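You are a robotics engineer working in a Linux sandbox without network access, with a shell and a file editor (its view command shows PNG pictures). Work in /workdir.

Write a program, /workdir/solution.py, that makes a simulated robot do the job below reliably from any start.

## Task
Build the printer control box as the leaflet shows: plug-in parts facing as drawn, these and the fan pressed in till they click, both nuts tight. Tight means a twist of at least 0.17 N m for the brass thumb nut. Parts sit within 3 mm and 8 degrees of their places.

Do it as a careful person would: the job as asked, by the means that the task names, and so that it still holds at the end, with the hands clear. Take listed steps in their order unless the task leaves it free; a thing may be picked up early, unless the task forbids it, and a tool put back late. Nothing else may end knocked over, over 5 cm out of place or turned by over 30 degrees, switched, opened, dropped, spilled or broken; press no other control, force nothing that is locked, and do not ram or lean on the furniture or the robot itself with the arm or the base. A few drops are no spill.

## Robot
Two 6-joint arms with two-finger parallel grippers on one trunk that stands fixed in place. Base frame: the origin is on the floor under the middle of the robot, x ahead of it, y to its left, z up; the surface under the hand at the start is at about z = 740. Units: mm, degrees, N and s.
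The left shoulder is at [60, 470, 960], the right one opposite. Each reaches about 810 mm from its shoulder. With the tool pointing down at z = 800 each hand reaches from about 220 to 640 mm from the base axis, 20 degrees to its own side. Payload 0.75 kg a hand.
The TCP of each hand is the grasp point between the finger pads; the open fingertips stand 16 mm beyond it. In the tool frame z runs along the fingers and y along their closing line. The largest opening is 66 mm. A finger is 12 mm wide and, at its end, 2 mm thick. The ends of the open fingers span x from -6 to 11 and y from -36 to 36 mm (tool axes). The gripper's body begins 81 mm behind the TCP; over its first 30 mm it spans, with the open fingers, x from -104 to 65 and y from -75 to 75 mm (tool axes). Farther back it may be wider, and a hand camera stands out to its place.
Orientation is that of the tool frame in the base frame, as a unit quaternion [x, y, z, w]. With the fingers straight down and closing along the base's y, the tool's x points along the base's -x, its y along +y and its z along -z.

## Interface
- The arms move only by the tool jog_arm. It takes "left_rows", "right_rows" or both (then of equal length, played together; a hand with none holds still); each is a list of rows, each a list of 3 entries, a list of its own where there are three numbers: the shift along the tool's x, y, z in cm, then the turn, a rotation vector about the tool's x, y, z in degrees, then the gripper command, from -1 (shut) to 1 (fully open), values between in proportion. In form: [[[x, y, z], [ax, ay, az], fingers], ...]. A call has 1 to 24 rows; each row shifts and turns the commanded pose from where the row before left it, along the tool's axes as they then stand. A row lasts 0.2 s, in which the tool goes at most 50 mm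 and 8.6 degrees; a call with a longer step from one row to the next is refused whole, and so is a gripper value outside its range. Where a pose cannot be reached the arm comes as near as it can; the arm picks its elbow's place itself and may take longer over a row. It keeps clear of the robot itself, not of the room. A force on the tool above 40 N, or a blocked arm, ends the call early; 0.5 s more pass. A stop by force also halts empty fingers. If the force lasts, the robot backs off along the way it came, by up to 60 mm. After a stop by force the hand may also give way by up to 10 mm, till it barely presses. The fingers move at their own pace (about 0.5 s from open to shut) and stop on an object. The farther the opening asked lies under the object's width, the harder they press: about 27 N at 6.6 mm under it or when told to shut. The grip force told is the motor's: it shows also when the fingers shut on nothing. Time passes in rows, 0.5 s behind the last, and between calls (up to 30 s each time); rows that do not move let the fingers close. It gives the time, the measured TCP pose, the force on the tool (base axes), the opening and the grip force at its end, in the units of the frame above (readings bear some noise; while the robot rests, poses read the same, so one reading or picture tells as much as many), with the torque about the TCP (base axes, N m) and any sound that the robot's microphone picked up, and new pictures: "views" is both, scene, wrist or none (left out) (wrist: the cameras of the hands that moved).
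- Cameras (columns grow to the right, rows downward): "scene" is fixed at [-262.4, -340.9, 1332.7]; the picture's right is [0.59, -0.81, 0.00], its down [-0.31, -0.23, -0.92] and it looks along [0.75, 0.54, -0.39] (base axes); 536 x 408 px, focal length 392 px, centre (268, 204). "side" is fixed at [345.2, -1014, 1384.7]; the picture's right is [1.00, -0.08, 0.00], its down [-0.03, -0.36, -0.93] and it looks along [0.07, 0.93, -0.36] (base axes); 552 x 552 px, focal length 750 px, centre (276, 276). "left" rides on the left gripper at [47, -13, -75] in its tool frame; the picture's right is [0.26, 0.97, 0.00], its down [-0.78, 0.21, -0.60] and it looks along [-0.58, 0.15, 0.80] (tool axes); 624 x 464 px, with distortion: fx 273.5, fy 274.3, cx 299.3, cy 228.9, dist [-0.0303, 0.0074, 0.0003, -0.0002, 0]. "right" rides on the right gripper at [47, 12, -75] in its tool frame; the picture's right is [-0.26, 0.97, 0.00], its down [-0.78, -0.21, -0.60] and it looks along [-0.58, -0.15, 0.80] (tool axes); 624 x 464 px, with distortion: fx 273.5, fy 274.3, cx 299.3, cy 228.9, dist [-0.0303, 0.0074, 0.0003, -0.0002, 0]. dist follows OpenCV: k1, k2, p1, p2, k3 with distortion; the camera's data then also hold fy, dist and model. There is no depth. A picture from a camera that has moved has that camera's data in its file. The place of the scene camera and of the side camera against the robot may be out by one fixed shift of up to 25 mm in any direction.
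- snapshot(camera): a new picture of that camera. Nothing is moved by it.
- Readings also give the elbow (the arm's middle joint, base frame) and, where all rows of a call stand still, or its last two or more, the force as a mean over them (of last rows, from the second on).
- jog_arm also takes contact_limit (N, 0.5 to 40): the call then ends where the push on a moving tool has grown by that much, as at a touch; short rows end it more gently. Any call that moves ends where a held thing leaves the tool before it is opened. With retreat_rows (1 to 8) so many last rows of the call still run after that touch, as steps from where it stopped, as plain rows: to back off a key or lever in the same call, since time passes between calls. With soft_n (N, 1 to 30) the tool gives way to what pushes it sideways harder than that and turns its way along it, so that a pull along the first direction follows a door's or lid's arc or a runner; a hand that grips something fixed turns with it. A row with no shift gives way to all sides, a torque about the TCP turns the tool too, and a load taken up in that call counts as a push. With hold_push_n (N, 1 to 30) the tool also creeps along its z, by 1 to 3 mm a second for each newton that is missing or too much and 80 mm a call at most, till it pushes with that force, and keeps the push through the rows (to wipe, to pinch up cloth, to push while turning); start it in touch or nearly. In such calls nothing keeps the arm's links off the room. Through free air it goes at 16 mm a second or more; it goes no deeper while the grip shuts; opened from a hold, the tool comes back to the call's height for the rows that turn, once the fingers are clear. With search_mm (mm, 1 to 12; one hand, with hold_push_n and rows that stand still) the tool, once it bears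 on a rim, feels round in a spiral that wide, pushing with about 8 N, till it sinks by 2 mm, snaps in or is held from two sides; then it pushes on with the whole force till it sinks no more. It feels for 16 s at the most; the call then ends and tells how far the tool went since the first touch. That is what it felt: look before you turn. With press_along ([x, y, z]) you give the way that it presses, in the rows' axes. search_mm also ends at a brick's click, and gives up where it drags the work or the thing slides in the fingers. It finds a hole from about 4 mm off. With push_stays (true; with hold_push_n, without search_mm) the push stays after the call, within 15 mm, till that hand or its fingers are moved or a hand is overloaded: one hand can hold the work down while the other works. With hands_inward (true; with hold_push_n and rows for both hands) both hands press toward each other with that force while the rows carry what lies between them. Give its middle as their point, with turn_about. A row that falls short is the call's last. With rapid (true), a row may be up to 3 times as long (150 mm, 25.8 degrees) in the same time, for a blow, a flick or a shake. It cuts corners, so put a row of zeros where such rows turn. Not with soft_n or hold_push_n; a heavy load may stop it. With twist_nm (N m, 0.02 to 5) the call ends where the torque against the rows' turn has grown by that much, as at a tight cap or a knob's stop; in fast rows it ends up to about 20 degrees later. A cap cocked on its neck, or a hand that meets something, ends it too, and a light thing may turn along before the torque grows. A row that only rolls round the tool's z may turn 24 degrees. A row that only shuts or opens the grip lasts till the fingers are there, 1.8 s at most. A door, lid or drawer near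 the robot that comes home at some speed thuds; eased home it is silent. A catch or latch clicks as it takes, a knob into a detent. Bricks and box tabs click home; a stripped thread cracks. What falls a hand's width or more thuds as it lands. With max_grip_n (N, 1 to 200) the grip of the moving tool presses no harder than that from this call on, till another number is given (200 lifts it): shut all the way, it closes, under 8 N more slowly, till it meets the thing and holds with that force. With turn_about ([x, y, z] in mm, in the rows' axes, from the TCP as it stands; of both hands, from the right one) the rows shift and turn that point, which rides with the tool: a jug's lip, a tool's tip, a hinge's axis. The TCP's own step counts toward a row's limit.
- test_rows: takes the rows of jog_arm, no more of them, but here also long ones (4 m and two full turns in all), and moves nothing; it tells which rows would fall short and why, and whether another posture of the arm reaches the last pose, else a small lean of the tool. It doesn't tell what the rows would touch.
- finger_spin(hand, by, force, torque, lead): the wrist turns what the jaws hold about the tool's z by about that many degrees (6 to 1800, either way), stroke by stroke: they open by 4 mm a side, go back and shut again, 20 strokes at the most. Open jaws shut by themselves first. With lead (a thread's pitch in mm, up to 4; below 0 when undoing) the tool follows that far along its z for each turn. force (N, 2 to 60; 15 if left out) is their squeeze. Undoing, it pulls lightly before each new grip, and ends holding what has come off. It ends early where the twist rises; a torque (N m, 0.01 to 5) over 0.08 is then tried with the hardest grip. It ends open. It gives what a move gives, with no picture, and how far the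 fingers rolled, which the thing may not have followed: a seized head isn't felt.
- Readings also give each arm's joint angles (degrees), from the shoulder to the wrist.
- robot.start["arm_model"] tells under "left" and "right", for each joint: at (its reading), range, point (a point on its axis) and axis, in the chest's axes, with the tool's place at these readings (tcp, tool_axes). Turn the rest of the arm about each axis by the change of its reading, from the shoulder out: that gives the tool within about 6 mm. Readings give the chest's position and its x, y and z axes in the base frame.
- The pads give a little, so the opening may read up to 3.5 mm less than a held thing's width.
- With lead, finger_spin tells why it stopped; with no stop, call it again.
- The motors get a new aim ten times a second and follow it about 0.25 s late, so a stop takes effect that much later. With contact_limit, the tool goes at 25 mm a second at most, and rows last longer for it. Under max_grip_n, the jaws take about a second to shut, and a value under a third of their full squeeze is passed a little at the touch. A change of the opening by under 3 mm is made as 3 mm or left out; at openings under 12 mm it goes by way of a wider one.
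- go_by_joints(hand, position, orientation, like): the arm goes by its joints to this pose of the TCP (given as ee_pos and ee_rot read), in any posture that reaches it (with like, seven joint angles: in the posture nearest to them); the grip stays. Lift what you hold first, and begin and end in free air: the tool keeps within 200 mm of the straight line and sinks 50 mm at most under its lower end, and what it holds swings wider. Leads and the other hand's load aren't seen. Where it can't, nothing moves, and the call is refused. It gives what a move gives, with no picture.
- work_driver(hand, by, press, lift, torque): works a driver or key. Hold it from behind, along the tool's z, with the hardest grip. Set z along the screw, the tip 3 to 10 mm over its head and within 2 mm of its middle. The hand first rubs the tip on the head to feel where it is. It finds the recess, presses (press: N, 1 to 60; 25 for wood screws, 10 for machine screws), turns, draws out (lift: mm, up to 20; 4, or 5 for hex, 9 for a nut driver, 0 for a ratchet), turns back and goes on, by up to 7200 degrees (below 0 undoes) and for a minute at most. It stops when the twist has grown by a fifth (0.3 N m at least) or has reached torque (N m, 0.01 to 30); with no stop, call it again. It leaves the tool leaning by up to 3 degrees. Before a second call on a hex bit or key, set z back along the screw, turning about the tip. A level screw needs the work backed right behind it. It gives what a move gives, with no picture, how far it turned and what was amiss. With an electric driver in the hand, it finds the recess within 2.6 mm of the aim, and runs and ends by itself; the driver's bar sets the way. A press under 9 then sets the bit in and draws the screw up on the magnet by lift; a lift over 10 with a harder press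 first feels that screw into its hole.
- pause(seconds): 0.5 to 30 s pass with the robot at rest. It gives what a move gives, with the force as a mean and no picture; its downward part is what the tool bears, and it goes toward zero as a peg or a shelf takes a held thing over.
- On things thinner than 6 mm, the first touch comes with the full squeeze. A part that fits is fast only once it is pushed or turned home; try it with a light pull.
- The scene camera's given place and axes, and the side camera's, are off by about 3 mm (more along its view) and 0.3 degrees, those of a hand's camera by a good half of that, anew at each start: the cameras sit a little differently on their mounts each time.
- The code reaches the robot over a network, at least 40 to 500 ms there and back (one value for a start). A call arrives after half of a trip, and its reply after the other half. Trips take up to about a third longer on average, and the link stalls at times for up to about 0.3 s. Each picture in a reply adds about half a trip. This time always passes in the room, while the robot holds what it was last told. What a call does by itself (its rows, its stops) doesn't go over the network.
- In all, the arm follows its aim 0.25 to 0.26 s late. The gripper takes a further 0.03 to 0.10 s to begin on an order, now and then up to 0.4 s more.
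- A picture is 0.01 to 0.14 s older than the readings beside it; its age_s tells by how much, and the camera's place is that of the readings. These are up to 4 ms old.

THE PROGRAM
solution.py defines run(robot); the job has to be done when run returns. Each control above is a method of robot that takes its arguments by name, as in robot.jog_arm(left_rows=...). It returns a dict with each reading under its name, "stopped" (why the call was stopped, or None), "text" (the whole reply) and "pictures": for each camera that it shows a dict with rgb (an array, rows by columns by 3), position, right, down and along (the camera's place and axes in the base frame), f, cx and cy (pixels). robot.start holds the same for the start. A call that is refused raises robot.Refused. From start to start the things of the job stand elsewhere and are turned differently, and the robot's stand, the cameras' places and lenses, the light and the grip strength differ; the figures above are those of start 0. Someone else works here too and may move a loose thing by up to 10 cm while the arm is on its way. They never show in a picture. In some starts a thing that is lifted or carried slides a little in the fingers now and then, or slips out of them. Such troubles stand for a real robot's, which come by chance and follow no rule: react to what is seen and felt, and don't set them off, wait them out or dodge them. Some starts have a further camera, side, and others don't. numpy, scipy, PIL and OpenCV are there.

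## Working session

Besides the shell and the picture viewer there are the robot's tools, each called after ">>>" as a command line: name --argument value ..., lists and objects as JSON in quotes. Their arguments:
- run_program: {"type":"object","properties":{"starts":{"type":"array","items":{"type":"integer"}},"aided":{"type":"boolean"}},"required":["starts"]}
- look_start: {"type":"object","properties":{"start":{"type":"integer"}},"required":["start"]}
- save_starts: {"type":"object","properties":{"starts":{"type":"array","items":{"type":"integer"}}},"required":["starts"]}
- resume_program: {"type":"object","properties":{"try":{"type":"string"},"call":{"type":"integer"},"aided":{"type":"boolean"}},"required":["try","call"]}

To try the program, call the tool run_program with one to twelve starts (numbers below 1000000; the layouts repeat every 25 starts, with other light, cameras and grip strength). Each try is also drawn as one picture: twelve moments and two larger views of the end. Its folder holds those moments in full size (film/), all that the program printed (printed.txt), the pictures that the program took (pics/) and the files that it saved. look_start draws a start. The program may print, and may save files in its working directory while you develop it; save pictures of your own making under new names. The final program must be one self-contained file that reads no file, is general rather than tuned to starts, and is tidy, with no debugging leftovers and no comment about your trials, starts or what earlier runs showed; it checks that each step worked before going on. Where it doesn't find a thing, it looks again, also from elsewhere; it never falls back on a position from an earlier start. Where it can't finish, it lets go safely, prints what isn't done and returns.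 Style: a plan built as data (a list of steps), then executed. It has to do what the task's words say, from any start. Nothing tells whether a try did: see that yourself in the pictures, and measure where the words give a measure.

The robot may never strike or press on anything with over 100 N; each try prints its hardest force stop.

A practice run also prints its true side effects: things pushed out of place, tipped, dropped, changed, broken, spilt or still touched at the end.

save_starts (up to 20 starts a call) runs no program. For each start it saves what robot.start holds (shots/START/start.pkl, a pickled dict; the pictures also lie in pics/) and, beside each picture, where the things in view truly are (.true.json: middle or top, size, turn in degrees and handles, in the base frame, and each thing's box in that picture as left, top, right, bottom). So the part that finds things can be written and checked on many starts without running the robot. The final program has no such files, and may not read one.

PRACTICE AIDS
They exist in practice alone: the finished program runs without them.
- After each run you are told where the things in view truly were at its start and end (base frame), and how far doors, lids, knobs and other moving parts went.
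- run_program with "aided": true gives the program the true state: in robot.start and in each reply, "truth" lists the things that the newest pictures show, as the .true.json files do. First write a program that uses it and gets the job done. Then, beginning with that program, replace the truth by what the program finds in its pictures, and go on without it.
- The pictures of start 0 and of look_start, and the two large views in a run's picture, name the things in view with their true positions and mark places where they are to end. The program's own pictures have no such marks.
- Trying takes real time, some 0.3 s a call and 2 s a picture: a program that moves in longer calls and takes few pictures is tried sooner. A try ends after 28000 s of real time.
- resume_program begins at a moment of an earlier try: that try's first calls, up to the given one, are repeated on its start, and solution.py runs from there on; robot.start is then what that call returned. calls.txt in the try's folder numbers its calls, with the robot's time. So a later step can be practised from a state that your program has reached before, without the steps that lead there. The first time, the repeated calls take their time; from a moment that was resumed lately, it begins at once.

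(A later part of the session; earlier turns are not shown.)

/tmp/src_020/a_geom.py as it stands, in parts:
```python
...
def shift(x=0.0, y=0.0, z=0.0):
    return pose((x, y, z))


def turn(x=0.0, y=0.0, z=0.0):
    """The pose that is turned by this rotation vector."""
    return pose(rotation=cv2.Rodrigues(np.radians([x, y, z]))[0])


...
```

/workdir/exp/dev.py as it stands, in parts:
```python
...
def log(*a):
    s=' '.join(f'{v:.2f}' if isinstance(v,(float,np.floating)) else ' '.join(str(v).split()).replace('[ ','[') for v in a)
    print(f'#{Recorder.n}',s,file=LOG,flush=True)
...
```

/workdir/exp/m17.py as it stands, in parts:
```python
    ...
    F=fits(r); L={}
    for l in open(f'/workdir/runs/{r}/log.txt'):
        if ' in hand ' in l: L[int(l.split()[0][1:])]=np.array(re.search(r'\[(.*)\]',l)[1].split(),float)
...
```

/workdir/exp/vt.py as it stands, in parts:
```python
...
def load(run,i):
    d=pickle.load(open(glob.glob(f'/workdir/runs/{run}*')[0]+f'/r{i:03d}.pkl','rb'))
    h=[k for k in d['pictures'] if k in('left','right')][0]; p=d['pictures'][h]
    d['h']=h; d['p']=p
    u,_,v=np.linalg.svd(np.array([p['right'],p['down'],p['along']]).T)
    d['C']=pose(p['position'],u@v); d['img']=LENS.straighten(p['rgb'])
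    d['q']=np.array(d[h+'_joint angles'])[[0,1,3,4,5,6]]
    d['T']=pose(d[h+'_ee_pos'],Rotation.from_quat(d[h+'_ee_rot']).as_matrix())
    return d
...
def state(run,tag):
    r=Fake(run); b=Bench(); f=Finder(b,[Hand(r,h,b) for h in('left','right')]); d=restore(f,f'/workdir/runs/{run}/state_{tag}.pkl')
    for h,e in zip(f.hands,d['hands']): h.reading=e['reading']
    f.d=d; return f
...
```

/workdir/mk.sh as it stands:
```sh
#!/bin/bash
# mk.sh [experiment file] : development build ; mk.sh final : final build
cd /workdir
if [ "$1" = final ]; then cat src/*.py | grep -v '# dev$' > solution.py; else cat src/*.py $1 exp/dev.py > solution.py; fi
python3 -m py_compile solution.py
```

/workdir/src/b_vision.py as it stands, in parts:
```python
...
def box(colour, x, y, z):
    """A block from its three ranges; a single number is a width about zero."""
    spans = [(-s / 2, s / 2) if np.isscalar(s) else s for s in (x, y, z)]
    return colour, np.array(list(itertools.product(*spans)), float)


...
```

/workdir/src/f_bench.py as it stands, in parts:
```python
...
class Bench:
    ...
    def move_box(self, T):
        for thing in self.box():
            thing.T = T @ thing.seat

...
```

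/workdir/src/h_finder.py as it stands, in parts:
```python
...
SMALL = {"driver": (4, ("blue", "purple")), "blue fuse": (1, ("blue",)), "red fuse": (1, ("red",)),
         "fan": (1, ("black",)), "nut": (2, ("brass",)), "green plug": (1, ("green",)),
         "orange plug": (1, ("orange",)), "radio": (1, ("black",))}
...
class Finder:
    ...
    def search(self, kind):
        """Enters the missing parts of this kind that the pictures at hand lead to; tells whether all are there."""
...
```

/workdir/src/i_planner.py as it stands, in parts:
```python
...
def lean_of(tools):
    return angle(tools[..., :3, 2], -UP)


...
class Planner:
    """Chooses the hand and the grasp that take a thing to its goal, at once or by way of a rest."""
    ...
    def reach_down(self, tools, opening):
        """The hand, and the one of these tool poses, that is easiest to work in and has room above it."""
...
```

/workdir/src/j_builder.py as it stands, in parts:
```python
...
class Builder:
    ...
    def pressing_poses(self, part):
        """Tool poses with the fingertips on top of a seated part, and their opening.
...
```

```bash
cd /workdir && cat src/e_arm.py src/g_hand.py src/k_plan.py
```

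```text
# ---------------------------------------------------------------- the arms

# How far a joint's command must lead it before it moves: for friction, for friction under load and for
# sag, the last two for each metre of the hand's lever about the joint.
FRICTION = np.array([0.15, 0.38, 0.05, 0.15, 0.22, 0.19])
LOAD_FRICTION = np.array([0, 1.6, 1.37, 0, 0, 0])
SAG = np.array([0, 2.93, 1.0, 4.0, 0, 0])
STIFFNESS = np.array([150, 220, 340, 80, 135, 11])  # N m for each radian
JOINTS = [0, 1, 3, 4, 5, 6]


class Arm:
    """One arm. `reading` and `command` are the motors' angles; poses going in and out are true ones."""

    def __init__(self, robot, name):
        self.robot, self.name = robot, name
        shoulder = np.add(robot.start["chest position"], robot.start["arm_model"][name]["point"][1])
        self.chain = Chain(np.round(shoulder), -1 if name == "left" else 1)
        self.offsets = np.zeros(6)
        self.more_lead, self.more_slack = np.zeros(6), np.zeros(6)
        self.clicked = False
        self.take(robot.start)
        self.command, self.jaws = self.reading, self.opening

    def take(self, reply):
        """Takes the readings from a reply and tells whether the call ran to its end."""
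        self.reply = reply
        self.clicked |= any(sound in reply["text"] for sound in ("snap", "click"))
        self.opening = reply[self.name + "_opening"]
        coarse = np.array(reply[self.name + "_joint angles"])[JOINTS]
        miss = reply[self.name + "_ee_pos"] - self.chain.forward(coarse)[:3, 3]
        self.reading = coarse + np.linalg.pinv(self.chain.jacobian(coarse)[:3]) @ miss
        if reply["stopped"]:
            self.command = self.reading
        return not reply["stopped"]

    @property
    def joints(self):
        return self.reading + self.offsets

    @property
    def push(self):
        return self.reply[self.name + "_wrist_force"][2]

    @property
    def tool(self):
        return self.chain.forward(self.joints)

    def send(self, command):
        """Gives the motors an absolute command near by, which is truer than rows are."""
        goal = self.chain.forward(command)
        try:
            reply = self.robot.go_by_joints(hand=self.name, position=goal[:3, 3].tolist(),
                                            orientation=Rotation.from_matrix(goal[:3, :3]).as_quat().tolist(),
                                            like=self.reply[self.name + "_joint angles"])
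        except self.robot.Refused:
            return self.play([command])
        self.command = command
        return self.take(reply)

    def play(self, commands, pace=8.0, **options):
        """Sends the motors through these angles in short rows that turn the tool by `pace` at most."""
        rows, here = [], self.chain.forward(self.command)
        for command in commands:
            change = command - self.command
            speeds = [self.chain.jacobian(q) @ change for q in np.linspace(self.command, command, 4)]
            count = int(max(max(norm(v[:3]) / 42, norm(v[3:]) / pace) for v in speeds)) + 1
            for q in np.linspace(self.command, command, count + 1)[1:]:
                step, here = inverse(here) @ self.chain.forward(q), self.chain.forward(q)
                rows.append([*np.round([step[:3, 3] / 10, rotvec(step)], 7).tolist(), min(2 * self.jaws / FULL_OPENING - 1, 1)])
            self.command = command
        for first in range(0, len(rows), 24):
            if not self.take(self.robot.jog_arm(**{self.name + "_rows": rows[first:first + 24]}, **options)):
                return False
        return True

    def lead(self, q, change):
        """How far each command has to be ahead of its joint for the joint to make this change."""
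        levers = -np.degrees(self.chain.jacobian(q, (0, 0, -110))[2]) / 1000
        slack = FRICTION + LOAD_FRICTION * np.abs(levers) + self.more_slack
        return np.clip(change / 0.05, -1, 1) * slack - SAG * levers + self.more_lead

    def follow(self, path):
        """Moves through these true joint angles; where a joint turns about, its slack is taken up first."""
        commands = [self.command]
        for before, q in zip([self.joints] + path, path):
            taut = before - self.offsets + self.lead(before, q - before)
            if np.abs(taut - commands[-1]).max() > 0.7:
                commands.append(taut)
            commands.append(q - self.offsets + self.lead(q, q - before))
        return self.play(commands[1:])

    def step(self, T, free=False):
        """Moves the tool a short way to T. A step through free air also shows how great the slack is."""
        q = self.chain.solve(T)
        change, far = q - self.joints, norm(gap(self.tool, T)[:3]) > 5
        lead, lag = self.lead(q, change), self.command - self.reading
        if far and np.abs(lead - lag)[:3].max() > 0.6:
            self.send(self.command + 0.8 * (lead - lag))
        arrived = self.send(q - self.offsets + lead)
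        if free and arrived and self.push < 8:
            shortfall = 0.25 * np.clip(q - self.joints, -0.4, 0.4) * (np.abs(change) > 0.1) * (np.abs(change) < 4)
            self.more_lead += shortfall
            self.more_slack += shortfall * np.sign(change)
        return arrived

    def press(self, T, force):
        """Presses down on what the fingertips bear on, plumb with T, each joint giving its due share."""
        here, below = (self.chain.solve(shift(z=self.tool[2, 3] - T[2, 3] - drop) @ T) for drop in (0, 1))
        torques = -force * np.degrees(self.chain.jacobian(here, FINGER_TIP)[2]) / 1000
        command = below - self.offsets + self.lead(here, 2 * (below - here)) + np.degrees(torques / STIFFNESS)
        return self.play(np.linspace(self.command, command, 4)[1:])

    def press_till_click(self, T, most, stray):
        """Presses harder and harder till a click is heard, the push reads `most`, or the hand strays this far aside."""
        for force in range(6, 50, 3):
            miss = carry(self.tool, FINGER_TIP) - carry(T, FINGER_TIP)
            if self.clicked or self.push > most or norm(miss[:2]) > stray or miss[2] < -4 or not self.press(T, force):
                break
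            log('   pressed', force, gap(T, self.tool)[:3], self.reply[self.name + '_wrist_force'], self.clicked)  # dev

    def roll(self, to, pace, **options):
        """Rolls the wrist to this angle about the tool's z; gives how far it went and whether it was stopped."""
        before = self.joints[5]
        ended = self.play([np.r_[self.command[:5], self.chain.sense * to - self.offsets[5]]], pace, **options)
        return abs(self.joints[5] - before), not ended

    def twist(self, torque):
        """Turns the fingertips slowly about their middle by up to 60 degrees; tells whether this torque ended it."""
        rows = {self.name + "_rows": [[[0, 0, 0], [0, 0, 2.5], -1]] * 24}
        self.take(self.robot.jog_arm(**rows, turn_about=[FINGER_TIP[0], 0, 0], twist_nm=torque))
        return "torque" in (self.reply["stopped"] or "")

    def relax(self):
        """Takes the strain off the joints without moving them."""
        self.send(self.reading + self.lead(self.joints, np.zeros(6)))

    def set_jaws(self, opening):
        self.jaws = opening
        self.play([self.command])


# ---------------------------------------------------------------- moving and looking with one hand

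JOINT_RANGE = np.array([[-100, -70, 25, -120, 16, -168], [100, 66, 165, 120, 121, 168]])
GRIPPER_BLOCKS = [((-22, 22), (-75, 75), (-100, -66)), ((44, 62), (-22, 22), (-92, -74)),
                  ((-104, -50), (-22, 22), (-135, -103)), ((-45, 28), (-35, 35), (-190, -100))]
Shot = namedtuple("Shot", "hand image reading opening")


@functools.lru_cache(maxsize=None)
def hand_points(opening):
    """Points all over the fingers and the gripper, and the room that each of them needs."""
    points, needs = [], []
    for z in (16.6, 14.5, 12, 9, 6, 2, -2, -7, -12, -18, -25, -32, -40, -50, -60):
        low, high, inner, outer = (np.interp(z, (-40, 16.6), ends) for ends in ((-22, -1), (23, 8.8), (5.7, 0), (27, 2.1)))
        for x, y, side in itertools.product(np.linspace(low, high, 6), np.linspace(inner, outer, 3), (-1, 1)):
            points.append((x, side * (y + opening / 2), z))
            needs.append(0.07 * (16.6 - z))
    for spans in GRIPPER_BLOCKS:
        block = list(itertools.product(*(np.linspace(a, b, int((b - a) / 19) + 2) for a, b in spans)))
        points += block
        needs += [8.0] * len(block)
    return np.array(points), np.array(needs)


def spare_range(q):
    """How far these joint angles are from the nearest end of their working range."""
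    return np.minimum(q - JOINT_RANGE[0], JOINT_RANGE[1] - q).min(-1)


class Hand(Arm):
    """An arm with its camera, which keeps itself and what it holds clear of the things on the bench."""

    def __init__(self, robot, name, bench):
        super().__init__(robot, name)
        self.bench = bench
        self.camera = Camera(robot.start["pictures"][name], self.tool)
        self.held = self.grip = self.way = None
        self.grip_edges, self.askew = 0.0, False
        self.home = shift(290, 0.95 * self.chain.shoulder[1], BENCH + 220) @ DOWN

    def shoot(self):
        self.take(self.robot.pause(seconds=0.5))
        rgb = self.robot.snapshot(camera=self.name)["pictures"][self.name]["rgb"]
        return Shot(self, self.camera.lens.straighten(rgb), self.reading, self.opening)

    def view(self, shot):
        camera = self.camera
        return View(camera.lens, shot.image * camera.gain, self.chain.forward(shot.reading + self.offsets) @ camera.mount,
                    camera.hidden(shot.opening))

    def reaches(self, T, margin=0):
        return spare_range(self.chain.solve(T)) >= margin

    def leeway(self, T):
        """The least spare room round the hand and its load with the tool at T."""
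        points, needs = hand_points(round(max(self.opening, self.jaws)))
        if self.held:
            load = carry(self.grip, self.held.shape.points[::5])
            points, needs = np.r_[points, load], np.r_[needs, np.zeros(len(load))]
        return (self.bench.room(carry(T, points), [self.held]) - needs).min()

    def route(self, T):
        """Joint angles that lead to T, over the lowest arch that gains room as it leaves its two ends."""
        ends = [(end, self.leeway(end)) for end in (self.tool, T)]
        for lift in (0, 20, 45, 80, 130, 190):
            level = max(self.tool[2, 3], T[2, 3]) + lift - 20
            path = [np.clip(self.chain.solve(shift(z=level - end[2, 3]) @ end), *JOINT_RANGE)
                    for end, _ in ends if lift and level > end[2, 3] + 5] + [self.chain.solve(T)]
            between = [self.chain.forward(q) for a, b in zip([self.joints] + path, path)
                       for q in np.linspace(a, b, int(np.abs((b - a) / (2, 2, 3, 5, 5, 12)).max()) + 3)[1:-1]]
            if all(self.leeway(here) + 2 >= min(28, *(room + 0.25 * norm(here[:3, 3] - end[:3, 3]) for end, room in ends))
                   for here in between):
                break
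        return path

    def move(self, T):
        if not self.follow(self.route(T)):
            raise Trouble("the %s arm was stopped on its way" % self.name)

    def line(self, T):
        """Moves the tool straight to T."""
        twist = gap(self.tool, T)
        shares = np.linspace(0, 1, int(norm(twist[:3]) / 12) + 2)[1:]
        return self.follow([self.chain.solve(nudge(self.tool, share * twist)) for share in shares])

    def reach(self, T, tolerance=1.0):
        """Steps through free air to T and corrects what the fingertips missed it by; height counts half."""
        for _ in range(4):
            arrived = self.step(T, free=True)
            miss = carry(T, FINGER_TIP) - carry(self.tool, FINGER_TIP)
            if not arrived or (self.push > 11 and miss[2] < -3):
                raise Trouble("the %s hand met something on its way" % self.name)
            if norm(miss * (1, 1, 0.5)) < tolerance:
                break
        log('   reach', _ + 1, miss, self.more_lead[1:3] * 10, self.more_slack[1:3] * 10)  # dev

    def sink(self, T, heights, strain=1.8):
        """Steps down through these heights above T till the hand is held up by this much; gives the height reached."""
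        for height in heights:
            before = self.tool[2, 3]
            self.step(shift(z=height) @ T)
            log('   sink', height, gap(T, self.tool)[:3], self.reply[self.name + '_wrist_force'][2])  # dev
            if self.tool[2, 3] - T[2, 3] > height + strain and before - self.tool[2, 3] < 0.6:
                break
        return self.tool[2, 3] - T[2, 3]

    def park(self):
        if norm(gap(self.tool, self.home)) > 25:
            self.move(self.home)

    def viewpoints(self, point, distance):
        """The tool poses in reach that show the point from this distance, and the directions they see it from."""
        outward = heading(point - self.chain.shoulder)
        leans = np.array([turn(z=outward) @ turn(y=-lean) @ turn(x=side)
                          for lean in (-15, 0, 15, 30, 45) for side in (-30, -15, 0, 15, 30)])
        aims = carry(self.camera.mount, distance * unit(np.array([(0, -0.45, 1), (0, -0.12, 1)])))
        rolls = np.array([turn(z=roll) @ DOWN @ pose(-aim) for roll in range(0, 360, 20) for aim in aims])
        poses = (pose(point) @ leans[:, None] @ rolls).reshape(-1, 4, 4)
        poses = poses[self.reaches(poses)]
        return poses, unit((poses @ self.camera.mount)[:, :3, 3] - point)

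    def travel(self, poses):
        """A measure of the way to each pose, about in seconds."""
        return np.abs((self.chain.solve(poses) - self.joints) / (25, 25, 30, 40, 40, 40)).max(-1)

    def shoot_from(self, poses, costs):
        """Takes a picture from the cheapest of these poses that has room."""
        self.jaws = 0 if self.held else FULL_OPENING
        for T in poses[np.argsort(costs)]:
            if self.leeway(T) > 20:
                self.move(T)
                return self.shoot()
        raise Trouble("there is no free place to look from")


# ---------------------------------------------------------------- the plan

Step = namedtuple("Step", "words action details")
ATTEMPTS = 5
BOARD_SEAT = shift(z=13.6)
HOOD_SEAT = shift(z=16)
HOOD_TOP = HOOD_SEAT @ shift(z=33)
THREAD_START = shift(z=6)
PLUG_INS = [("driver", "X"), ("driver", "Y"), ("driver", "Z"), ("driver", "E"), ("radio", "RADIO"),
            ("red fuse", "10A"), ("blue fuse", "15A"), ("green plug", "POWER"), ("orange plug", "HEAT")]
NUTS = [(side, HOOD_TOP @ shift(*post)) for side, post in zip(("left", "right"), POSTS)]
PLAN = [
    Step("look over the bench", Builder.look_over_bench, ()),
    Step("draw the case within reach", Builder.draw_case_near, ()),
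    Step("lay the main board on its pins", Builder.lay_on, ("main board", BOARD_SEAT)),
    *[Step("plug the %s into socket %s" % (kind, name), Builder.plug_in, (kind, BOARD_SEAT @ shift(*SOCKETS[name][1:3])))
      for kind, name in PLUG_INS],
    Step("put the hood on", Builder.lay_on, ("hood", HOOD_SEAT)),
    *[step for side, seat in NUTS for step in (
        Step("set a nut on the %s stud" % side, Builder.lay_on, ("nut", seat @ THREAD_START)),
        Step("screw the %s nut tight" % side, Builder.screw_tight, (seat,)))],
    Step("press the fan into the hood", Builder.plug_in, ("fan", HOOD_TOP)),
    Step("slide the box back to its place", Builder.put_box_back, ()),
    Step("take the hands clear", Builder.clear_hands, ()),
]


def carry_out(builder, step):
    """Tries a step till its checks pass; gives None, or what went wrong last."""
    trouble = None
    for _ in range(ATTEMPTS):
        try:
            if trouble:
                builder.recover()
            return step.action(builder, *step.details)
        except (Trouble, builder.robot.Refused) as error:
            log('TROUBLE', error)  # dev
            trouble = str(error)
    return trouble


def run(robot):
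    builder = Builder(robot)
    for number, step in enumerate(PLAN):
        if skip(builder, number): continue  # dev
        trouble = carry_out(builder, step)
        if trouble:
            carry_out(builder, PLAN[-1])
            print("Stopped, as %s. Not done: %s." % (trouble, "; ".join(left.words for left in PLAN[number:-1])))
            if 2 < number < 12: continue  # dev
            return
    print("The control box is built.")
```

```bash
cd /workdir && cat src/i_planner.py src/f_bench.py exp/dev.py; cat ld.py; cat exp/m11.py; cat exp/m12.py
```

```text
# ---------------------------------------------------------------- choosing grasps

PINCH = np.array([3.9, 0.0, 12.0])
STEEPEST_LEAN = 55.0
HOVER = 28.0

# Where each thing can be pinched: heading of the closing line, the point between the fingers, width, and a cost.
PINCHES = {
    "case": [(90, (0, -56, 10), 3, 0)],
    "main board": [(90, (0, 0, 10), 14, 0), (0, (0, 0, 10), 26, 0.3)],
    "hood": [(0, (0, 0, 39), 46.6, 0), (90, (0, 0, 39), 46.6, 0)],
    "driver": [(90, (0, 0, 11.8), 21, 0), (0, (0, 1, 11.8), 15, 0.3)],
    "radio": [(0, (0, 0, 17), 21, 0), (90, (0, 0, 28), 1.7, 2)],
    "red fuse": [(90, (0, 0, 14), 19, 0), (0, (0, 0, 14), 5, 0.5)],
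    "blue fuse": [(90, (0, 0, 14), 19, 0), (0, (0, 0, 14), 5, 0.5)],
    "green plug": [(90, (0, 0, 14.5), 12, 0), (0, (0, 0, 14.5), 21, 0)],
    "orange plug": [(90, (0, 0, 14.5), 12, 0), (0, (0, 0, 14.5), 12, 0)],
    "nut": [(closing, (0, 0, 8), 23.6, 0) for closing in range(15, 180, 30)],
    "fan": [(0, (0, 0, 16), 40, 0), (90, (0, 0, 16), 40, 0)],
}
# The tilts about x and y in which a part stays when it is set down on its way, each with a cost.
RESTS = {
    "driver": {(0, 0): 0, (0, 95): 0.5, (0, -95): 0.5, (-94, 0): 0.5, (123, 0): 0.5, (180, 0): 1},
    "radio": {(0, 0): 5, (90, 0): 1, (-90, 0): 1},
    "red fuse": {(0, 0): 7, (0, 90): 0.5, (0, -90): 0.5},
    "blue fuse": {(0, 0): 7, (0, 90): 0.5, (0, -90): 0.5},
    "green plug": {(0, 0): 0, (90, 0): 0.5, (-90, 0): 0.5, (0, 90): 1, (0, -90): 1},
    "orange plug": {(0, 0): 0, (90, 0): 0.5, (-90, 0): 0.5, (0, 90): 0.5, (0, -90): 0.5},
    "nut": {(0, 0): 0, (90, 0): 3, (-90, 0): 3},
    "fan": {(0, 0): 0, (90, 0): 1, (-90, 0): 1, (0, 90): 1, (0, -90): 1},
}
# The tilts from which a part that is let go rights itself.
SELF_RIGHTING = {"driver": [(0, 7), (0, -7), (15, 0), (28, 0), (-15, 0)],
                 "green plug": [(7, 0), (-7, 0), (0, 20), (0, -20)], "orange plug": [(7, 0), (-7, 0), (0, 9), (0, -9)]}
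Way = namedtuple("Way", "hand grasp opening width start goal rest")


@functools.lru_cache(maxsize=None)
def grasps(kind):
    """Tool poses in a thing's frame, with the width that each grips and its cost."""
    pinch = PINCH * (kind != "nut", 1, 1)
    table = [(pose(point) @ turn(z=closing - 90) @ turn(y=lean) @ DOWN @ turn(z=side) @ pose(-pinch), width, cost)
             for closing, point, width, cost in PINCHES[kind] for lean in range(-180, 180, 5) for side in (0, 180)]
    return [np.array(column) for column in zip(*table)]


def lean_of(tools):
    return angle(tools[..., :3, 2], -UP)


def way_out(tool):
    """The direction nearest to upward in which open fingers slide off what lies between them."""
    return unit(UP - tool[:3, 1] * tool[2, 1])


def posture_costs(hand, tools):
    """What it costs to work with the tool at each of these poses; infinite where the arm cannot."""
    spare, lean = spare_range(hand.chain.solve(tools)), lean_of(tools)
    corners = np.concatenate([box("black", *spans)[1] for spans in GRIPPER_BLOCKS])
    lowest = (tools[..., 2, :3] @ corners.T).min(-1) + tools[..., 2, 3]
    possible = (spare > 2) & (lean < STEEPEST_LEAN) & (lowest > BENCH + 4) & hand.reaches(shift(z=HOVER + 10) @ tools)
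    return np.where(possible, (lean / 45) ** 2 + 0.15 * np.maximum(10 - spare, 0), np.inf)


def seating_costs(hand, kind, tools):
    """A part is best built in with the tool upright and the camera above it; a nut only so."""
    sight = angle(tools[..., :3, :3] @ (hand.camera.mount[:3, 3] - PINCH), UP)
    costs = (lean_of(tools) / 30) ** 2 + np.maximum(sight - 40, 0) / 10
    return np.where(lean_of(tools) < (4 if kind == "nut" else 90), costs, np.inf)


class Planner:
    """Chooses the hand and the grasp that take a thing to its goal, at once or by way of a rest."""

    def __init__(self, bench, hands):
        self.bench, self.hands = bench, hands

    def room(self, thing, T, tool, opening):
        """The least spare room round the hand at this pose, with the thing at T."""
        points, needs = hand_points(round(opening))
        points = carry(tool, points)
        room = np.minimum(self.bench.room(points, [thing]), thing.shape.distance(carry(inverse(T), points), FAR) + 1)
        return (room - needs).min()

    def fit_in(self, thing, T, grasp, width):
        """How the fingers get round a thing at T: cost, the grasp raised off the ground, and the opening."""
        tool, options = T @ grasp, [(np.inf, grasp, width)]
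        out = way_out(tool)
        lowest_tip = carry(tool, [(-1, 0, 16.6), (8.8, 0, 16.6)]) @ out
        depth = (carry(T, thing.shape.corners) @ out).max() - lowest_tip.min()
        for play, cost in ((11, 0), (6, 1)):
            for rise in np.arange(0, min(depth - 3, 7), 0.75):
                if self.room(thing, T, pose(rise * out) @ tool, width + play) > 0:
                    room = min(self.room(thing, T, pose((rise + up) * out) @ tool, width + play) for up in (3.5, 12))
                    above = min(self.room(thing, T, pose(up * out) @ tool, width + play) for up in (24, 36))
                    if min(room, above) > 0:
                        options.append((cost + max(3 - room, 0) + 0.7 * max(6 - above, 0) + 0.1 * rise,
                                        inverse(T) @ pose(rise * out) @ tool, width + play))
                    break
            if options[-1][0] < 1:
                break
        return min(options, key=lambda option: option[0])

    def free_spots(self, thing, near, keep_off=None):
        """Level places with room all round, on the bench or on a flat top, that lie near these points."""
        cells, spots, rooms = GROUND[::3, ::3].reshape(-1, 2), [], []
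        tops = [(board, 8) for board in self.bench.all("module board", "hood board")]
        tops += [(hood, 33) for hood in self.bench.all("hood") if hood.seat is not None]
        radius = thing.shape.half.max() + 4
        ring = prism("black", 0, 0, [0], 1)[1]
        for top, height in [(None, 0)] + tops:
            inside = top.covers(cells, -radius) if top else cells[:, 0] > self.bench.front + 35
            points = np.c_[cells, np.full(len(cells), top.T[2, 3] + height if top else BENCH)][inside]
            points = points[np.min([norm(points - point) for point in near], axis=0) < 260]
            clear = [self.bench.room((points[:, None] + reach * ring + 3 * UP).reshape(-1, 3), [thing]).reshape(-1, 12).min(1) > 1
                     for reach in radius * np.array([0.4, 0.8, 1.2, 1.6, 2.0, 2.4])]
            spots.append(points)
            rooms.append(np.cumprod(clear, axis=0).sum(0))
        spots, rooms = np.concatenate(spots), np.concatenate(rooms)
        usable = (rooms >= 3) & (keep_off.shape.distance(spots, FAR) > radius + 10 if keep_off else True)
        spots, rooms, chosen = spots[usable], rooms[usable], []
        stretches = [np.maximum(norm(spots[:, :2] - hand.chain.shoulder[:2]) - 560, 0) for hand in self.hands]
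        for point, stretch in itertools.product(near, stretches + [np.maximum(*stretches)]):
            chosen.append(np.argmin(norm(spots - point) + 3 * stretch - 30 * rooms))
        return spots[sorted(set(chosen))]

    def rests(self, thing, spots):
        """How a part can be set down at these places: its pose when let go, its pose at rest, and a cost."""
        def standing(tilt):
            T = turn(*tilt) @ pose(-thing.shape.middle)
            return shift(z=-carry(T, thing.shape.corners)[:, 2].min()) @ T

        choices = [(standing(tilt), standing(tilt), cost) for tilt, cost in RESTS.get(thing.kind, {}).items()]
        choices += [(standing(tilt), pose(), 1.0) for tilt in SELF_RIGHTING.get(thing.kind, [])]
        places = [pose(spot) @ turn(z=yaw) for spot in spots for yaw in range(0, 360, 30)]
        return [(place @ let_go, place @ at_rest, 1.5 + cost + norm(place[:3, 3] - thing.middle) / 400)
                for place in places for let_go, at_rest, cost in choices]

    def let_go_cost(self, thing, T, grasp, width):
        low, high = (self.room(thing, T, shift(z=up) @ T @ grasp, width + 5) for up in (0.5, 4))
        return max(3 - high, 0) if low > 0 else np.inf

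    def reach_down(self, tools, opening):
        """The hand, and the one of these tool poses, that is easiest to work in and has room above it."""
        points, needs = hand_points(opening)
        costs = np.array([posture_costs(hand, tools) + seating_costs(hand, None, tools)
                          + norm(tools[:, :3, 3] - hand.chain.shoulder) / 300 for hand in self.hands])
        for h, k in zip(*np.unravel_index(np.argsort(costs, axis=None), costs.shape)):
            if costs[h, k] < np.inf and (self.bench.room(carry(shift(z=2) @ tools[k], points)) > needs).all():
                return self.hands[h], tools[k]
        raise Trouble("no hand reaches into the box there")

    def way(self, thing, goals, keep_off=None):
        """The first move of the cheapest chain that takes a thing to one of the goals, or with none, to any rest.

        A stop is the thing's pose, a goal or a rest; it has a pose of arrival and one of departure. A grasp's
        room at a pose is worked out only once the cheapest chain passes there.
        """
        tools, widths, own_costs = grasps(thing.kind)
        stops = [(thing.T, thing.T, np.inf)] + [(goal, goal, 0) for goal in goals]
        stops += self.rests(thing, self.free_spots(thing, [stop[0][:3, 3] for stop in stops[:2]], keep_off))
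        arrivals, departures, stays = (np.array(column) for column in zip(*stops))
        poses, index = np.unique(np.r_[arrivals, departures].round(6), axis=0, return_inverse=True)
        come, go = index.reshape(2, -1)
        ends = np.arange(len(goals) or len(stops) - 1) + 1
        costs = np.array([posture_costs(hand, poses[:, None] @ tools) for hand in self.hands]) + own_costs / 2
        costs[:, go[0]] += sum(3 * (angle(tools[:, :3, 0], tried[:3, 0]) < 20) for tried in thing.tried)
        if goals:
            costs[:, come[ends]] += [seating_costs(hand, thing.kind, arrivals[ends, None] @ tools) for hand in self.hands]
        checked = {}
        while True:
            values, onward = np.full(len(stops), np.inf), []
            for _ in range(4):
                values[ends] = 0
                onward.append(costs[:, come] + (stays + values)[:, None])
                values = (costs + onward[-1].min(1, keepdims=True)).min((0, 2))[go]
            if values[0] == np.inf:
                raise Trouble("no hand can get a grip on the %s" % thing.kind)
            chain, here = [], 0
            while here not in ends:
                totals = onward.pop()
                h, k = np.unravel_index((costs[:, go[here]] + totals.min(1)).argmin(), costs[:, 0].shape)
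                chain.append((h, k, here, totals[h, :, k].argmin()))
                here = chain[-1][3]
            unchecked = {(one, k) for _, k, a, b in chain for one in (go[a], come[b])} - set(checked)
            if not unchecked:
                h, k, _, stop = chain[0]
                log('way', thing.kind, int(angle(thing.T[:3, 2], UP)), values[0], [(self.hands[h].name, int(widths[k]), int(lean_of(departures[a] @ tools[k])), int(lean_of(arrivals[b] @ tools[k])), arrivals[b, :3, 3].astype(int).tolist(), int(angle(arrivals[b, :3, 2], UP))) for h, k, a, b in chain], len(checked))  # dev
                return Way(self.hands[h], *checked[go[0], k][1:], widths[k], thing.T, arrivals[stop],
                           None if goals and stop in ends else departures[stop])
            for one, k in unchecked:
                if goals and one in come[ends]:
                    checked[one, k] = [self.let_go_cost(thing, poses[one], tools[k], widths[k])]
                else:
                    checked[one, k] = self.fit_in(thing, poses[one], tools[k], widths[k])
                costs[:, one, k] += checked[one, k][0]


# ---------------------------------------------------------------- what stands on the bench

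BENCH = 740.0
FAR = 45.0
FLAT_TOPS = {"module board": 8, "hood board": 8, "case": 6, "main board": 0, "hood": 33}


class Trouble(Exception):
    """A step did not work this time."""


class Thing:
    def __init__(self, kind, T, shape=None):
        self.kind, self.T, self.shape = kind, T, shape or SHAPES[kind]
        self.seat = None
        self.tried = []
        self.clicked, self.presses = False, 0

    @property
    def middle(self):
        return carry(self.T, self.shape.middle)

    @property
    def bottom(self):
        return carry(self.T, self.shape.corners)[:, 2].min()

    def covers(self, points, margin=0):
        """Whether these points lie over or under the thing, which stands upright, or this near to it."""
        return (np.abs((points[..., :2] - self.T[:2, 3]) @ self.T[:2, :2]) < self.shape.half[:2] + margin).all(-1)


def obstacle(corners):
    return Thing("obstacle", pose(), Shape([("black", np.asarray(corners, float))], 20.0))


class Bench:
    """The things as they were last seen. A part that is built in has a seat: its pose in the case."""

    def __init__(self):
        self.things = []
        self.obstacles = [obstacle(box("black", (-200, 165), 1400, (0, 850))[1])]
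        self.front = 0.0

    def all(self, *kinds):
        return [thing for thing in self.things if thing.kind in kinds]

    def one(self, kind):
        return self.all(kind)[0]

    def others(self, *without):
        return [thing for thing in self.things if thing not in without]

    def box(self):
        """The case and all that is built into it."""
        return [thing for thing in self.things if thing.seat is not None]

    def loose(self, *kinds):
        return [thing for thing in self.all(*kinds) if thing.seat is None]

    def built_in(self, kind, seat):
        """The thing of this kind that is on or over this seat, if there is one."""
        return next((thing for thing in self.box() if thing.kind == kind and norm(gap(thing.seat, seat)[:2]) < 1), None)

    def move_box(self, T):
        for thing in self.box():
            thing.T = T @ thing.seat

    def room(self, points, without=(), floor=BENCH):
        """How far each point is from the nearest thing, up to FAR."""
        room = np.minimum(points[:, 2] - floor, FAR)
        for thing in self.others(*without) + self.obstacles:
            room = np.minimum(room, thing.shape.distance((points - thing.T[:3, 3]) @ thing.T[:3, :3], FAR))
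        return room

    def level(self, points):
        """The height of the uppermost flat top at each point."""
        levels = np.full(np.shape(points)[:-1], BENCH)
        for thing in self.all(*FLAT_TOPS):
            levels = np.maximum(levels, thing.covers(points) * (thing.T[2, 3] + FLAT_TOPS[thing.kind]))
        return levels


# ---- development wrapper
import pickle,time,traceback
np.set_printoptions(suppress=True,linewidth=200,precision=1)
LOG=None
def log(*a):
    s=' '.join(f'{v:.2f}' if isinstance(v,(float,np.floating)) else ' '.join(str(v).split()).replace('[ ','[') for v in a)
    print(f'#{Recorder.n}',s,file=LOG,flush=True)
def brief(T): return f'{T[:3,3]} r{rotvec(T)}'
class Recorder:
    n=0; truth=None
    def __init__(s,robot):
        s.robot=robot; s.start=robot.start; s.Refused=robot.Refused; s.f=open('calls.pkl','wb'); s.keep('start',{},robot.start)
    def keep(s,name,k,r):
        r=dict(r); r['pictures']={c:{a:b for a,b in p.items() if a!='rgb'} for c,p in (r.get('pictures') or {}).items()}
        if r.get('truth'): Recorder.truth=r['truth']
        if r.get('stopped'): log('!! STOPPED',r['stopped'])
        pickle.dump((name,k,r,{a.name:(np.array(a.command),np.array(a.offsets)) for a in ARMS}),s.f); s.f.flush()
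        ex=[l for l in r['text'].split('\n') if not l.startswith(('left_','right_','time','chest')) and 'joints allow' not in l and 'stops so far' not in l and 'picture' not in l and l not in('','taken')]
        if ex and name!='start': log('!!',ex)
    def __getattr__(s,name):
        def call(**k):
            if Recorder.n>CFG.get('cap',3000): raise RuntimeError('call cap')
            try: r=getattr(s.robot,name)(**k)
            except s.Refused as e: log('REFUSED',name,e); raise
            Recorder.n+=1; s.keep(name,k,r); return r
        return call
ARMS=[]
_init=Arm.__init__
def _i(s,*a): _init(s,*a); ARMS.append(s)
Arm.__init__=_i
_run=run
def run(robot):
    global LOG
    LOG=open('log.txt','w'); t=time.time(); rec=Recorder(robot); CFG.update(eval(open('/workdir/cfg.txt').read()))
    if robot.start['time']>0:
        src=CFG['from']; first=pickle.load(open(f'/workdir/runs/{src[0]}/start.pkl','rb')); rec.start={**first,**robot.pause(seconds=.5),'pictures':first['pictures']}; Recorder.n+=1; rec.keep('pause',{},rec.start)
    else: CFG['from']=None
    pickle.dump(rec.start,open('start.pkl','wb'))
    try: _run(rec)
    except Exception: log(traceback.format_exc()[-900:]); print('CRASH')
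    save('end',False)
    log('real',time.time()-t,'cpu',time.process_time())
STATE=[]
KINDN={'motor driver':'driver','radio module':'radio','red blade fuse':'red fuse','blue blade fuse':'blue fuse','green terminal plug':'green plug','orange terminal plug':'orange plug','brass thumb nut':'nut','case fan':'fan','main board':'main board','control case':'case','case hood':'hood','module board':'module board','hood board':'hood board'}
def save(tag,shots=True):
    f=STATE[0]; T=f.bench.things
    d=dict(n=Recorder.n,things=[{k:v for k,v in vars(t).items() if k!='shape'} for t in T],obst=[o.shape.solids[0][1] for o in f.bench.obstacles],front=f.bench.front,
      hands=[dict(offsets=h.offsets,command=h.command,jaws=h.jaws,mount=h.camera.mount,gain=h.camera.gain,reading=h.reading,held=T.index(h.held) if h.held in T else None,grip=h.grip) for h in f.hands],
      shots=[(f.hands.index(s.hand),cv2.imencode('.png',s.image)[1],s.reading,s.opening) for s in f.shots] if shots else [],extra=STATE[1:])
    pickle.dump(d,open(f'state_{tag}.pkl','wb'))
def restore(f,path):
    d=pickle.load(open(path,'rb')); b=f.bench; b.front=d['front']; b.obstacles=[obstacle(c) for c in d['obst']]; b.things=[]
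    for t in d['things']: b.things.append(Thing(t['kind'],t['T'])); vars(b.things[-1]).update(t)
    for h,e in zip(f.hands,d['hands']):
        h.offsets,h.command,h.jaws,h.camera.mount,h.camera.gain,h.grip=[e[k] for k in('offsets','command','jaws','mount','gain','grip')]; h.held=None if e['held'] is None else b.things[e['held']]
    f.shots=[Shot(f.hands[k],cv2.imdecode(im,1),q,o) for k,im,q,o in d['shots']]
    return d
def report(bench):
    log('front',bench.front,[h.offsets for h in ARMS])
    for t in bench.things: log(t.kind,t.middle,'yaw',round(heading(t.T[:3,0])),'tilt',round(angle(t.T[:3,2],UP)),'up',t.T[2,:3])
CFG={}
def skip(b,number):
    src=CFG['from']
    if not STATE:
        STATE.extend([b.finder,{}])
        if src:
            d=restore(b.finder,f'/workdir/runs/{src[0]}/state_{src[1]}.pkl'); b.bench.one('case').seat=pose()
            if d['extra']: vars(b).update(d['extra'][0])
        if CFG.get('exec'): exec(open('/workdir/'+CFG['exec']).read(),{**globals(),'b':b})
    if CFG.get('exec'): return True
    STATE[1]={k:v for k,v in vars(b).items() if k in('case_home',)}
    if src and number<src[2] or number in CFG.get('skip',()): return True
    if number<=CFG.get('last',99)+1: save(number,number<=1); log('== STEP',number,PLAN[number].words)
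    return number>CFG.get('last',99)
LAST={}
_shoot=Hand.shoot
def _s(h): LAST[h.name]=_shoot(h); return LAST[h.name]
Hand.shoot=_s
def dump(tag,hand,thing,fit):
    s=LAST[hand.name]; v=hand.chain.forward(s.reading+hand.offsets)
    with open('fits.pkl','ab') as f: pickle.dump(dict(n=Recorder.n,tag=tag,hand=hand.name,kind=thing.kind,T=fit.T,tool=v,mount=hand.camera.mount,gain=hand.camera.gain,opening=s.opening,edges=fit.edges,png=cv2.imencode('.jpg',s.image,[1,98,cv2.IMWRITE_JPEG_SAMPLING_FACTOR,cv2.IMWRITE_JPEG_SAMPLING_FACTOR_444])[1]),f)

def true_gap(thing,seat,case):
    L=Recorder.truth or []; C=[t for t in L if t['name']==('main board' if seat[2,3]<14 and thing.kind in SMALL else 'control case')] or [t for t in L if t['name']=='case hood']; M=[t for t in L if KINDN.get(t['name'])==thing.kind]
    if not C or not M: return None
    T=shift(*C[0]['centre'][:2],740)@turn(z=C[0]['yaw'])@seat; m=carry(T,thing.shape.middle); t=min(M,key=lambda t:norm(t['centre']-m))
    return f"{t['centre']-m} yaw{wrap(t['yaw']-heading(T[:3,0])):.0f} tilt{t['tilt']} case{[int(v) for v in C[0]['centre'][:2]]}{C[0]['yaw']:.0f}"
import glob
for _f in sorted(glob.glob('/workdir/src/*.py')): exec(compile(open(_f).read(),_f,'exec'))
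if 'run' not in globals(): run=None
exec(open('/workdir/exp/dev.py').read())
exec(open('/workdir/exp/vt.py').read())
np.set_printoptions(precision=1)
import os; os.path.exists('/workdir/v/a.png') and os.remove('/workdir/v/a.png')
exec(open('/workdir/ld.py').read())
# offline re-recognition: m11.py run...
LOG=open('/dev/null','w')
def no(*a): raise Trouble('x')
Finder.close_view=no
for run in sys.argv[1:]:
    f=state(run,'end'); s=int(run.split('start')[1]); f.bench.things=f.bench.all('case','hood','main board'); f.find_boards()
    t=time.time(); [f.search(k) for k in SMALL]; check(f,s); print(round(time.time()-t))
exec(open('/workdir/ld.py').read())
LOG=sys.stdout
f=state(sys.argv[1],'end'); b=f.bench; P=Planner(b,f.hands)
for t in b.all(*SMALL): t.T=shift(z=-b.room(carry(t.T,t.shape.points),[t]).min())@t.T
case=b.one('case'); case.T=shift(b.front+62,float(sys.argv[2]),740)@turn(z=-90)
BOARD=shift(z=13.6)
D=iter(b.all('driver')); N=iter(b.all('nut'))
steps=[(b.one('main board'),BOARD)]+[(next(D) if len(k)==1 else b.one({'RADIO':'radio','10A':'red fuse','15A':'blue fuse','POWER':'green plug','HEAT':'orange plug'}[k]),BOARD@shift(*v[1:3])) for k,v in SOCKETS.items()]+[(b.one('hood'),shift(z=14))]+[(next(N),shift(x,0,52)) for x in(-83,83)]+[(b.one('fan'),shift(z=47))]
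for t,seat in steps:
    goals=[case.T@seat@turn(z=a) for a in range(0,360,{**SYMMETRY,'hood':180}.get(t.kind,360))]
    t0=time.time()
    try: P.way(t,goals)
    except Trouble as e: print(e)
    if time.time()-t0>3: print(round(time.time()-t0))
    t.T=goals[0]; t.seat=seat
```

```bash
cd /workdir && export OMP_NUM_THREADS=1 OPENBLAS_NUM_THREADS=1 && cat > sm.py <<'EOF'
import sys,glob,re
# sm.py [-a] RUN... : per-step summary (only steps with trouble unless -a)
ALL='-a' in sys.argv
for run in [a for a in sys.argv[1:] if a!='-a']:
  for d in sorted(glob.glob(f'/workdir/runs/{run}'),key=lambda d:int(d.split('start')[-1])):
    print('\n##',d.split('/')[-1],end=''); cur=[]; head=''
    def flush():
        s=' '.join(cur)
        if ALL or re.search('[A-Z]{3}|thud|crack',s) or s.count(' e')>2: print('\n'+head,s,end='')
    for l in open(d+'/log.txt'):
        w=l.split()
        if len(w)<2: continue
        n=w[0]
        if w[1]=='==': flush(); head=f'{n} s{w[3]} '+w[6]; cur=[]
        elif w[1]=='way': cur.append('w'+str(l.count("('")))
        elif w[1]=='entered': cur.append('e%.1f'%float(re.search(r'(\S+) true',l)[1]))
        elif w[1]=='rose': cur.append('r'+w[2][:-1])
        elif w[1:3]==['pressed','home']: cur.append('ph'+w[3][0].lower())
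        elif 'in hand SLID' in l: cur.append('SLID')
        elif w[1]=='TROUBLE': cur.append(f'{n}TRB:'+' '.join(w[2:]).replace('the ','')+';')
        elif 'heard' in l: cur.append(re.search("heard: ([^']*)",l)[1]+('' if 'snap' in l else n))
        elif 'STOPPED' in l and 'torque grew' not in l: cur.append(n+'STOP:'+('force' if 'force' in l else l.split(':',1)[-1][:40].strip()))
        elif 'REFUSED' in l: cur+=['REF']*('REF' not in cur)
        elif 'Error' in l: cur.append('ERR'+l[-150:])
        elif w[1]=='real': last=f' [{n} {float(w[2])/60:.0f}min]'; flush(); cur=[]; head=''; print(last,end='')
    if cur: flush()
print()
EOF
cat > exp/m18.py <<'EOF'
exec(open('/workdir/ld.py').read())
LOG=sys.stdout
for run in sys.argv[1:]:
    f=state(run,12); b=Builder.__new__(Builder); b.bench=f.bench; b.hands=f.hands; b.finder=f; b.planner=Planner(f.bench,f.hands)
    for y in (60,110,160):
      for x in (345,396):
        b.bench.move_box(shift(x,y,740)@turn(z=-90)); out=[]
        parts=[t for t in b.bench.box() if t.kind in SMALL]
        keep=list(b.bench.things)
        for i,p in enumerate(parts):
            b.bench.things=[t for t in keep if t not in parts[i+1:]]
            tools,op=b.pressing_poses(p)
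            try: h,T=b.planner.reach_down(tools,op); out.append(f'{p.kind[:3]}:{h.name[0]}{op}/{lean_of(T):.0f}')
            except Trouble: out.append(f'{p.kind[:3]}:FAIL{op}')
        b.bench.things=keep
        print(x,y,*out)
EOF
python3 exp/m18.py 020_start1 2>&1 | tail -12; (timeout 500 python3 exp/m11.py 010_start4 2>&1 | tail -22)
```

```text
345 60 dri:l37/0 blu:l0/0 dri:l56/0 dri:l0/0 dri:l0/0 red:l0/0 gre:l0/0 ora:l0/0 rad:l0/0
396 60 dri:l37/0 blu:l0/0 dri:l56/0 dri:l0/0 dri:l0/0 red:l0/0 gre:l0/0 ora:l0/0 rad:l0/0
345 110 dri:l37/0 blu:l0/0 dri:l56/0 dri:l0/0 dri:l0/0 red:l0/0 gre:l0/0 ora:l0/0 rad:l0/0
396 110 dri:l37/0 blu:l0/0 dri:l56/0 dri:l0/0 dri:l0/0 red:l0/0 gre:l0/0 ora:l0/0 rad:l0/0
345 160 dri:l37/0 blu:l0/0 dri:l56/0 dri:l0/0 dri:l0/0 red:l0/0 gre:l0/0 ora:l0/0 rad:l0/0
396 160 dri:l37/0 blu:l0/0 dri:l56/0 dri:l0/0 dri:l0/0 red:l0/0 gre:l0/0 ora:l0/0 rad:l0/0
  File "/workdir/exp/m11.py", line 8, in <module>
    t=time.time(); [f.search(k) for k in SMALL]; check(f,s); print(round(time.time()-t))
                    ~~~~~~~~^^^
  File "/workdir/src/h_finder.py", line 354, in search
    self.tell_front(self.bench.things[-1])
    ~~~~~~~~~~~~~~~^^^^^^^^^^^^^^^^^^^^^^^
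  File "/workdir/src/h_finder.py", line 411, in tell_front
    self.shots.append(hand.shoot_from(poses, hand.travel(poses) - 30 * news + 10 * self.blocked(thing.middle, directions)))
                      ~~~~~~~~~~~~~~~^^^^^^^^^^^^^^^^^^^^^^^^^^^^^^^^^^^^^^^^^^^^^^^^^^^^^^^^^^^^^^^^^^^^^^^^^^^^^^^^^^^^^
  File "/workdir/src/g_hand.py", line 133, in shoot_from
    self.move(T)
    ~~~~~~~~~^^^
  File "/workdir/src/g_hand.py", line 79, in move
    if not self.follow(self.route(T)):
           ~~~~~~~~~~~^^^^^^^^^^^^^^^
  File "/workdir/src/e_arm.py", line 93, in follow
    return self.play(commands[1:])
           ~~~~~~~~~^^^^^^^^^^^^^^
  File "/workdir/src/e_arm.py", line 75, in play
    if not self.take(self.robot.jog_arm(**{self.name + "_rows": rows[first:first + 24]}, **options)):
                     ^^^^^^^^^^^^^^^^^^
AttributeError: 'Fake' object has no attribute 'jog_arm'
```

```bash
cd /workdir && export OMP_NUM_THREADS=1 OPENBLAS_NUM_THREADS=1 && sed -i 's/^Finder.close_view=no/Finder.close_view=no; Finder.tell_front=lambda *a:None/' exp/m11.py && (timeout 500 python3 exp/m11.py 010_start4 2>&1 | tail -22); ./mk.sh && echo built
```

```text
4 front 230.0 main b 0,0,-1 y-0 t0 | hood -1,-1,-3 y-180 t1 | driver 41,-30,3 y151 t-93 | driver -36,51,-7 y-35 t26 | driver 0,0,1 y-1 t1 | driver 0,1,0 y-0 t-1 | red fu 0,1,0 y141 t-4 | blue f 0,2,0 y64 t0 | green  -2,-1,0 y1 t-1 | orange -3,0,0 y-38 t2 | radio 1,4,-8 y-51 t54 | fan -2,0,0 y-180 t0 | nut -1,-2,0 y150 t0 | nut -1,-1,0 y120 t0 | hood b -3,0,0 y0 t0 | case -1,0,0 y0 t0 | module -1,1,0 y-0 t0
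52
built
```

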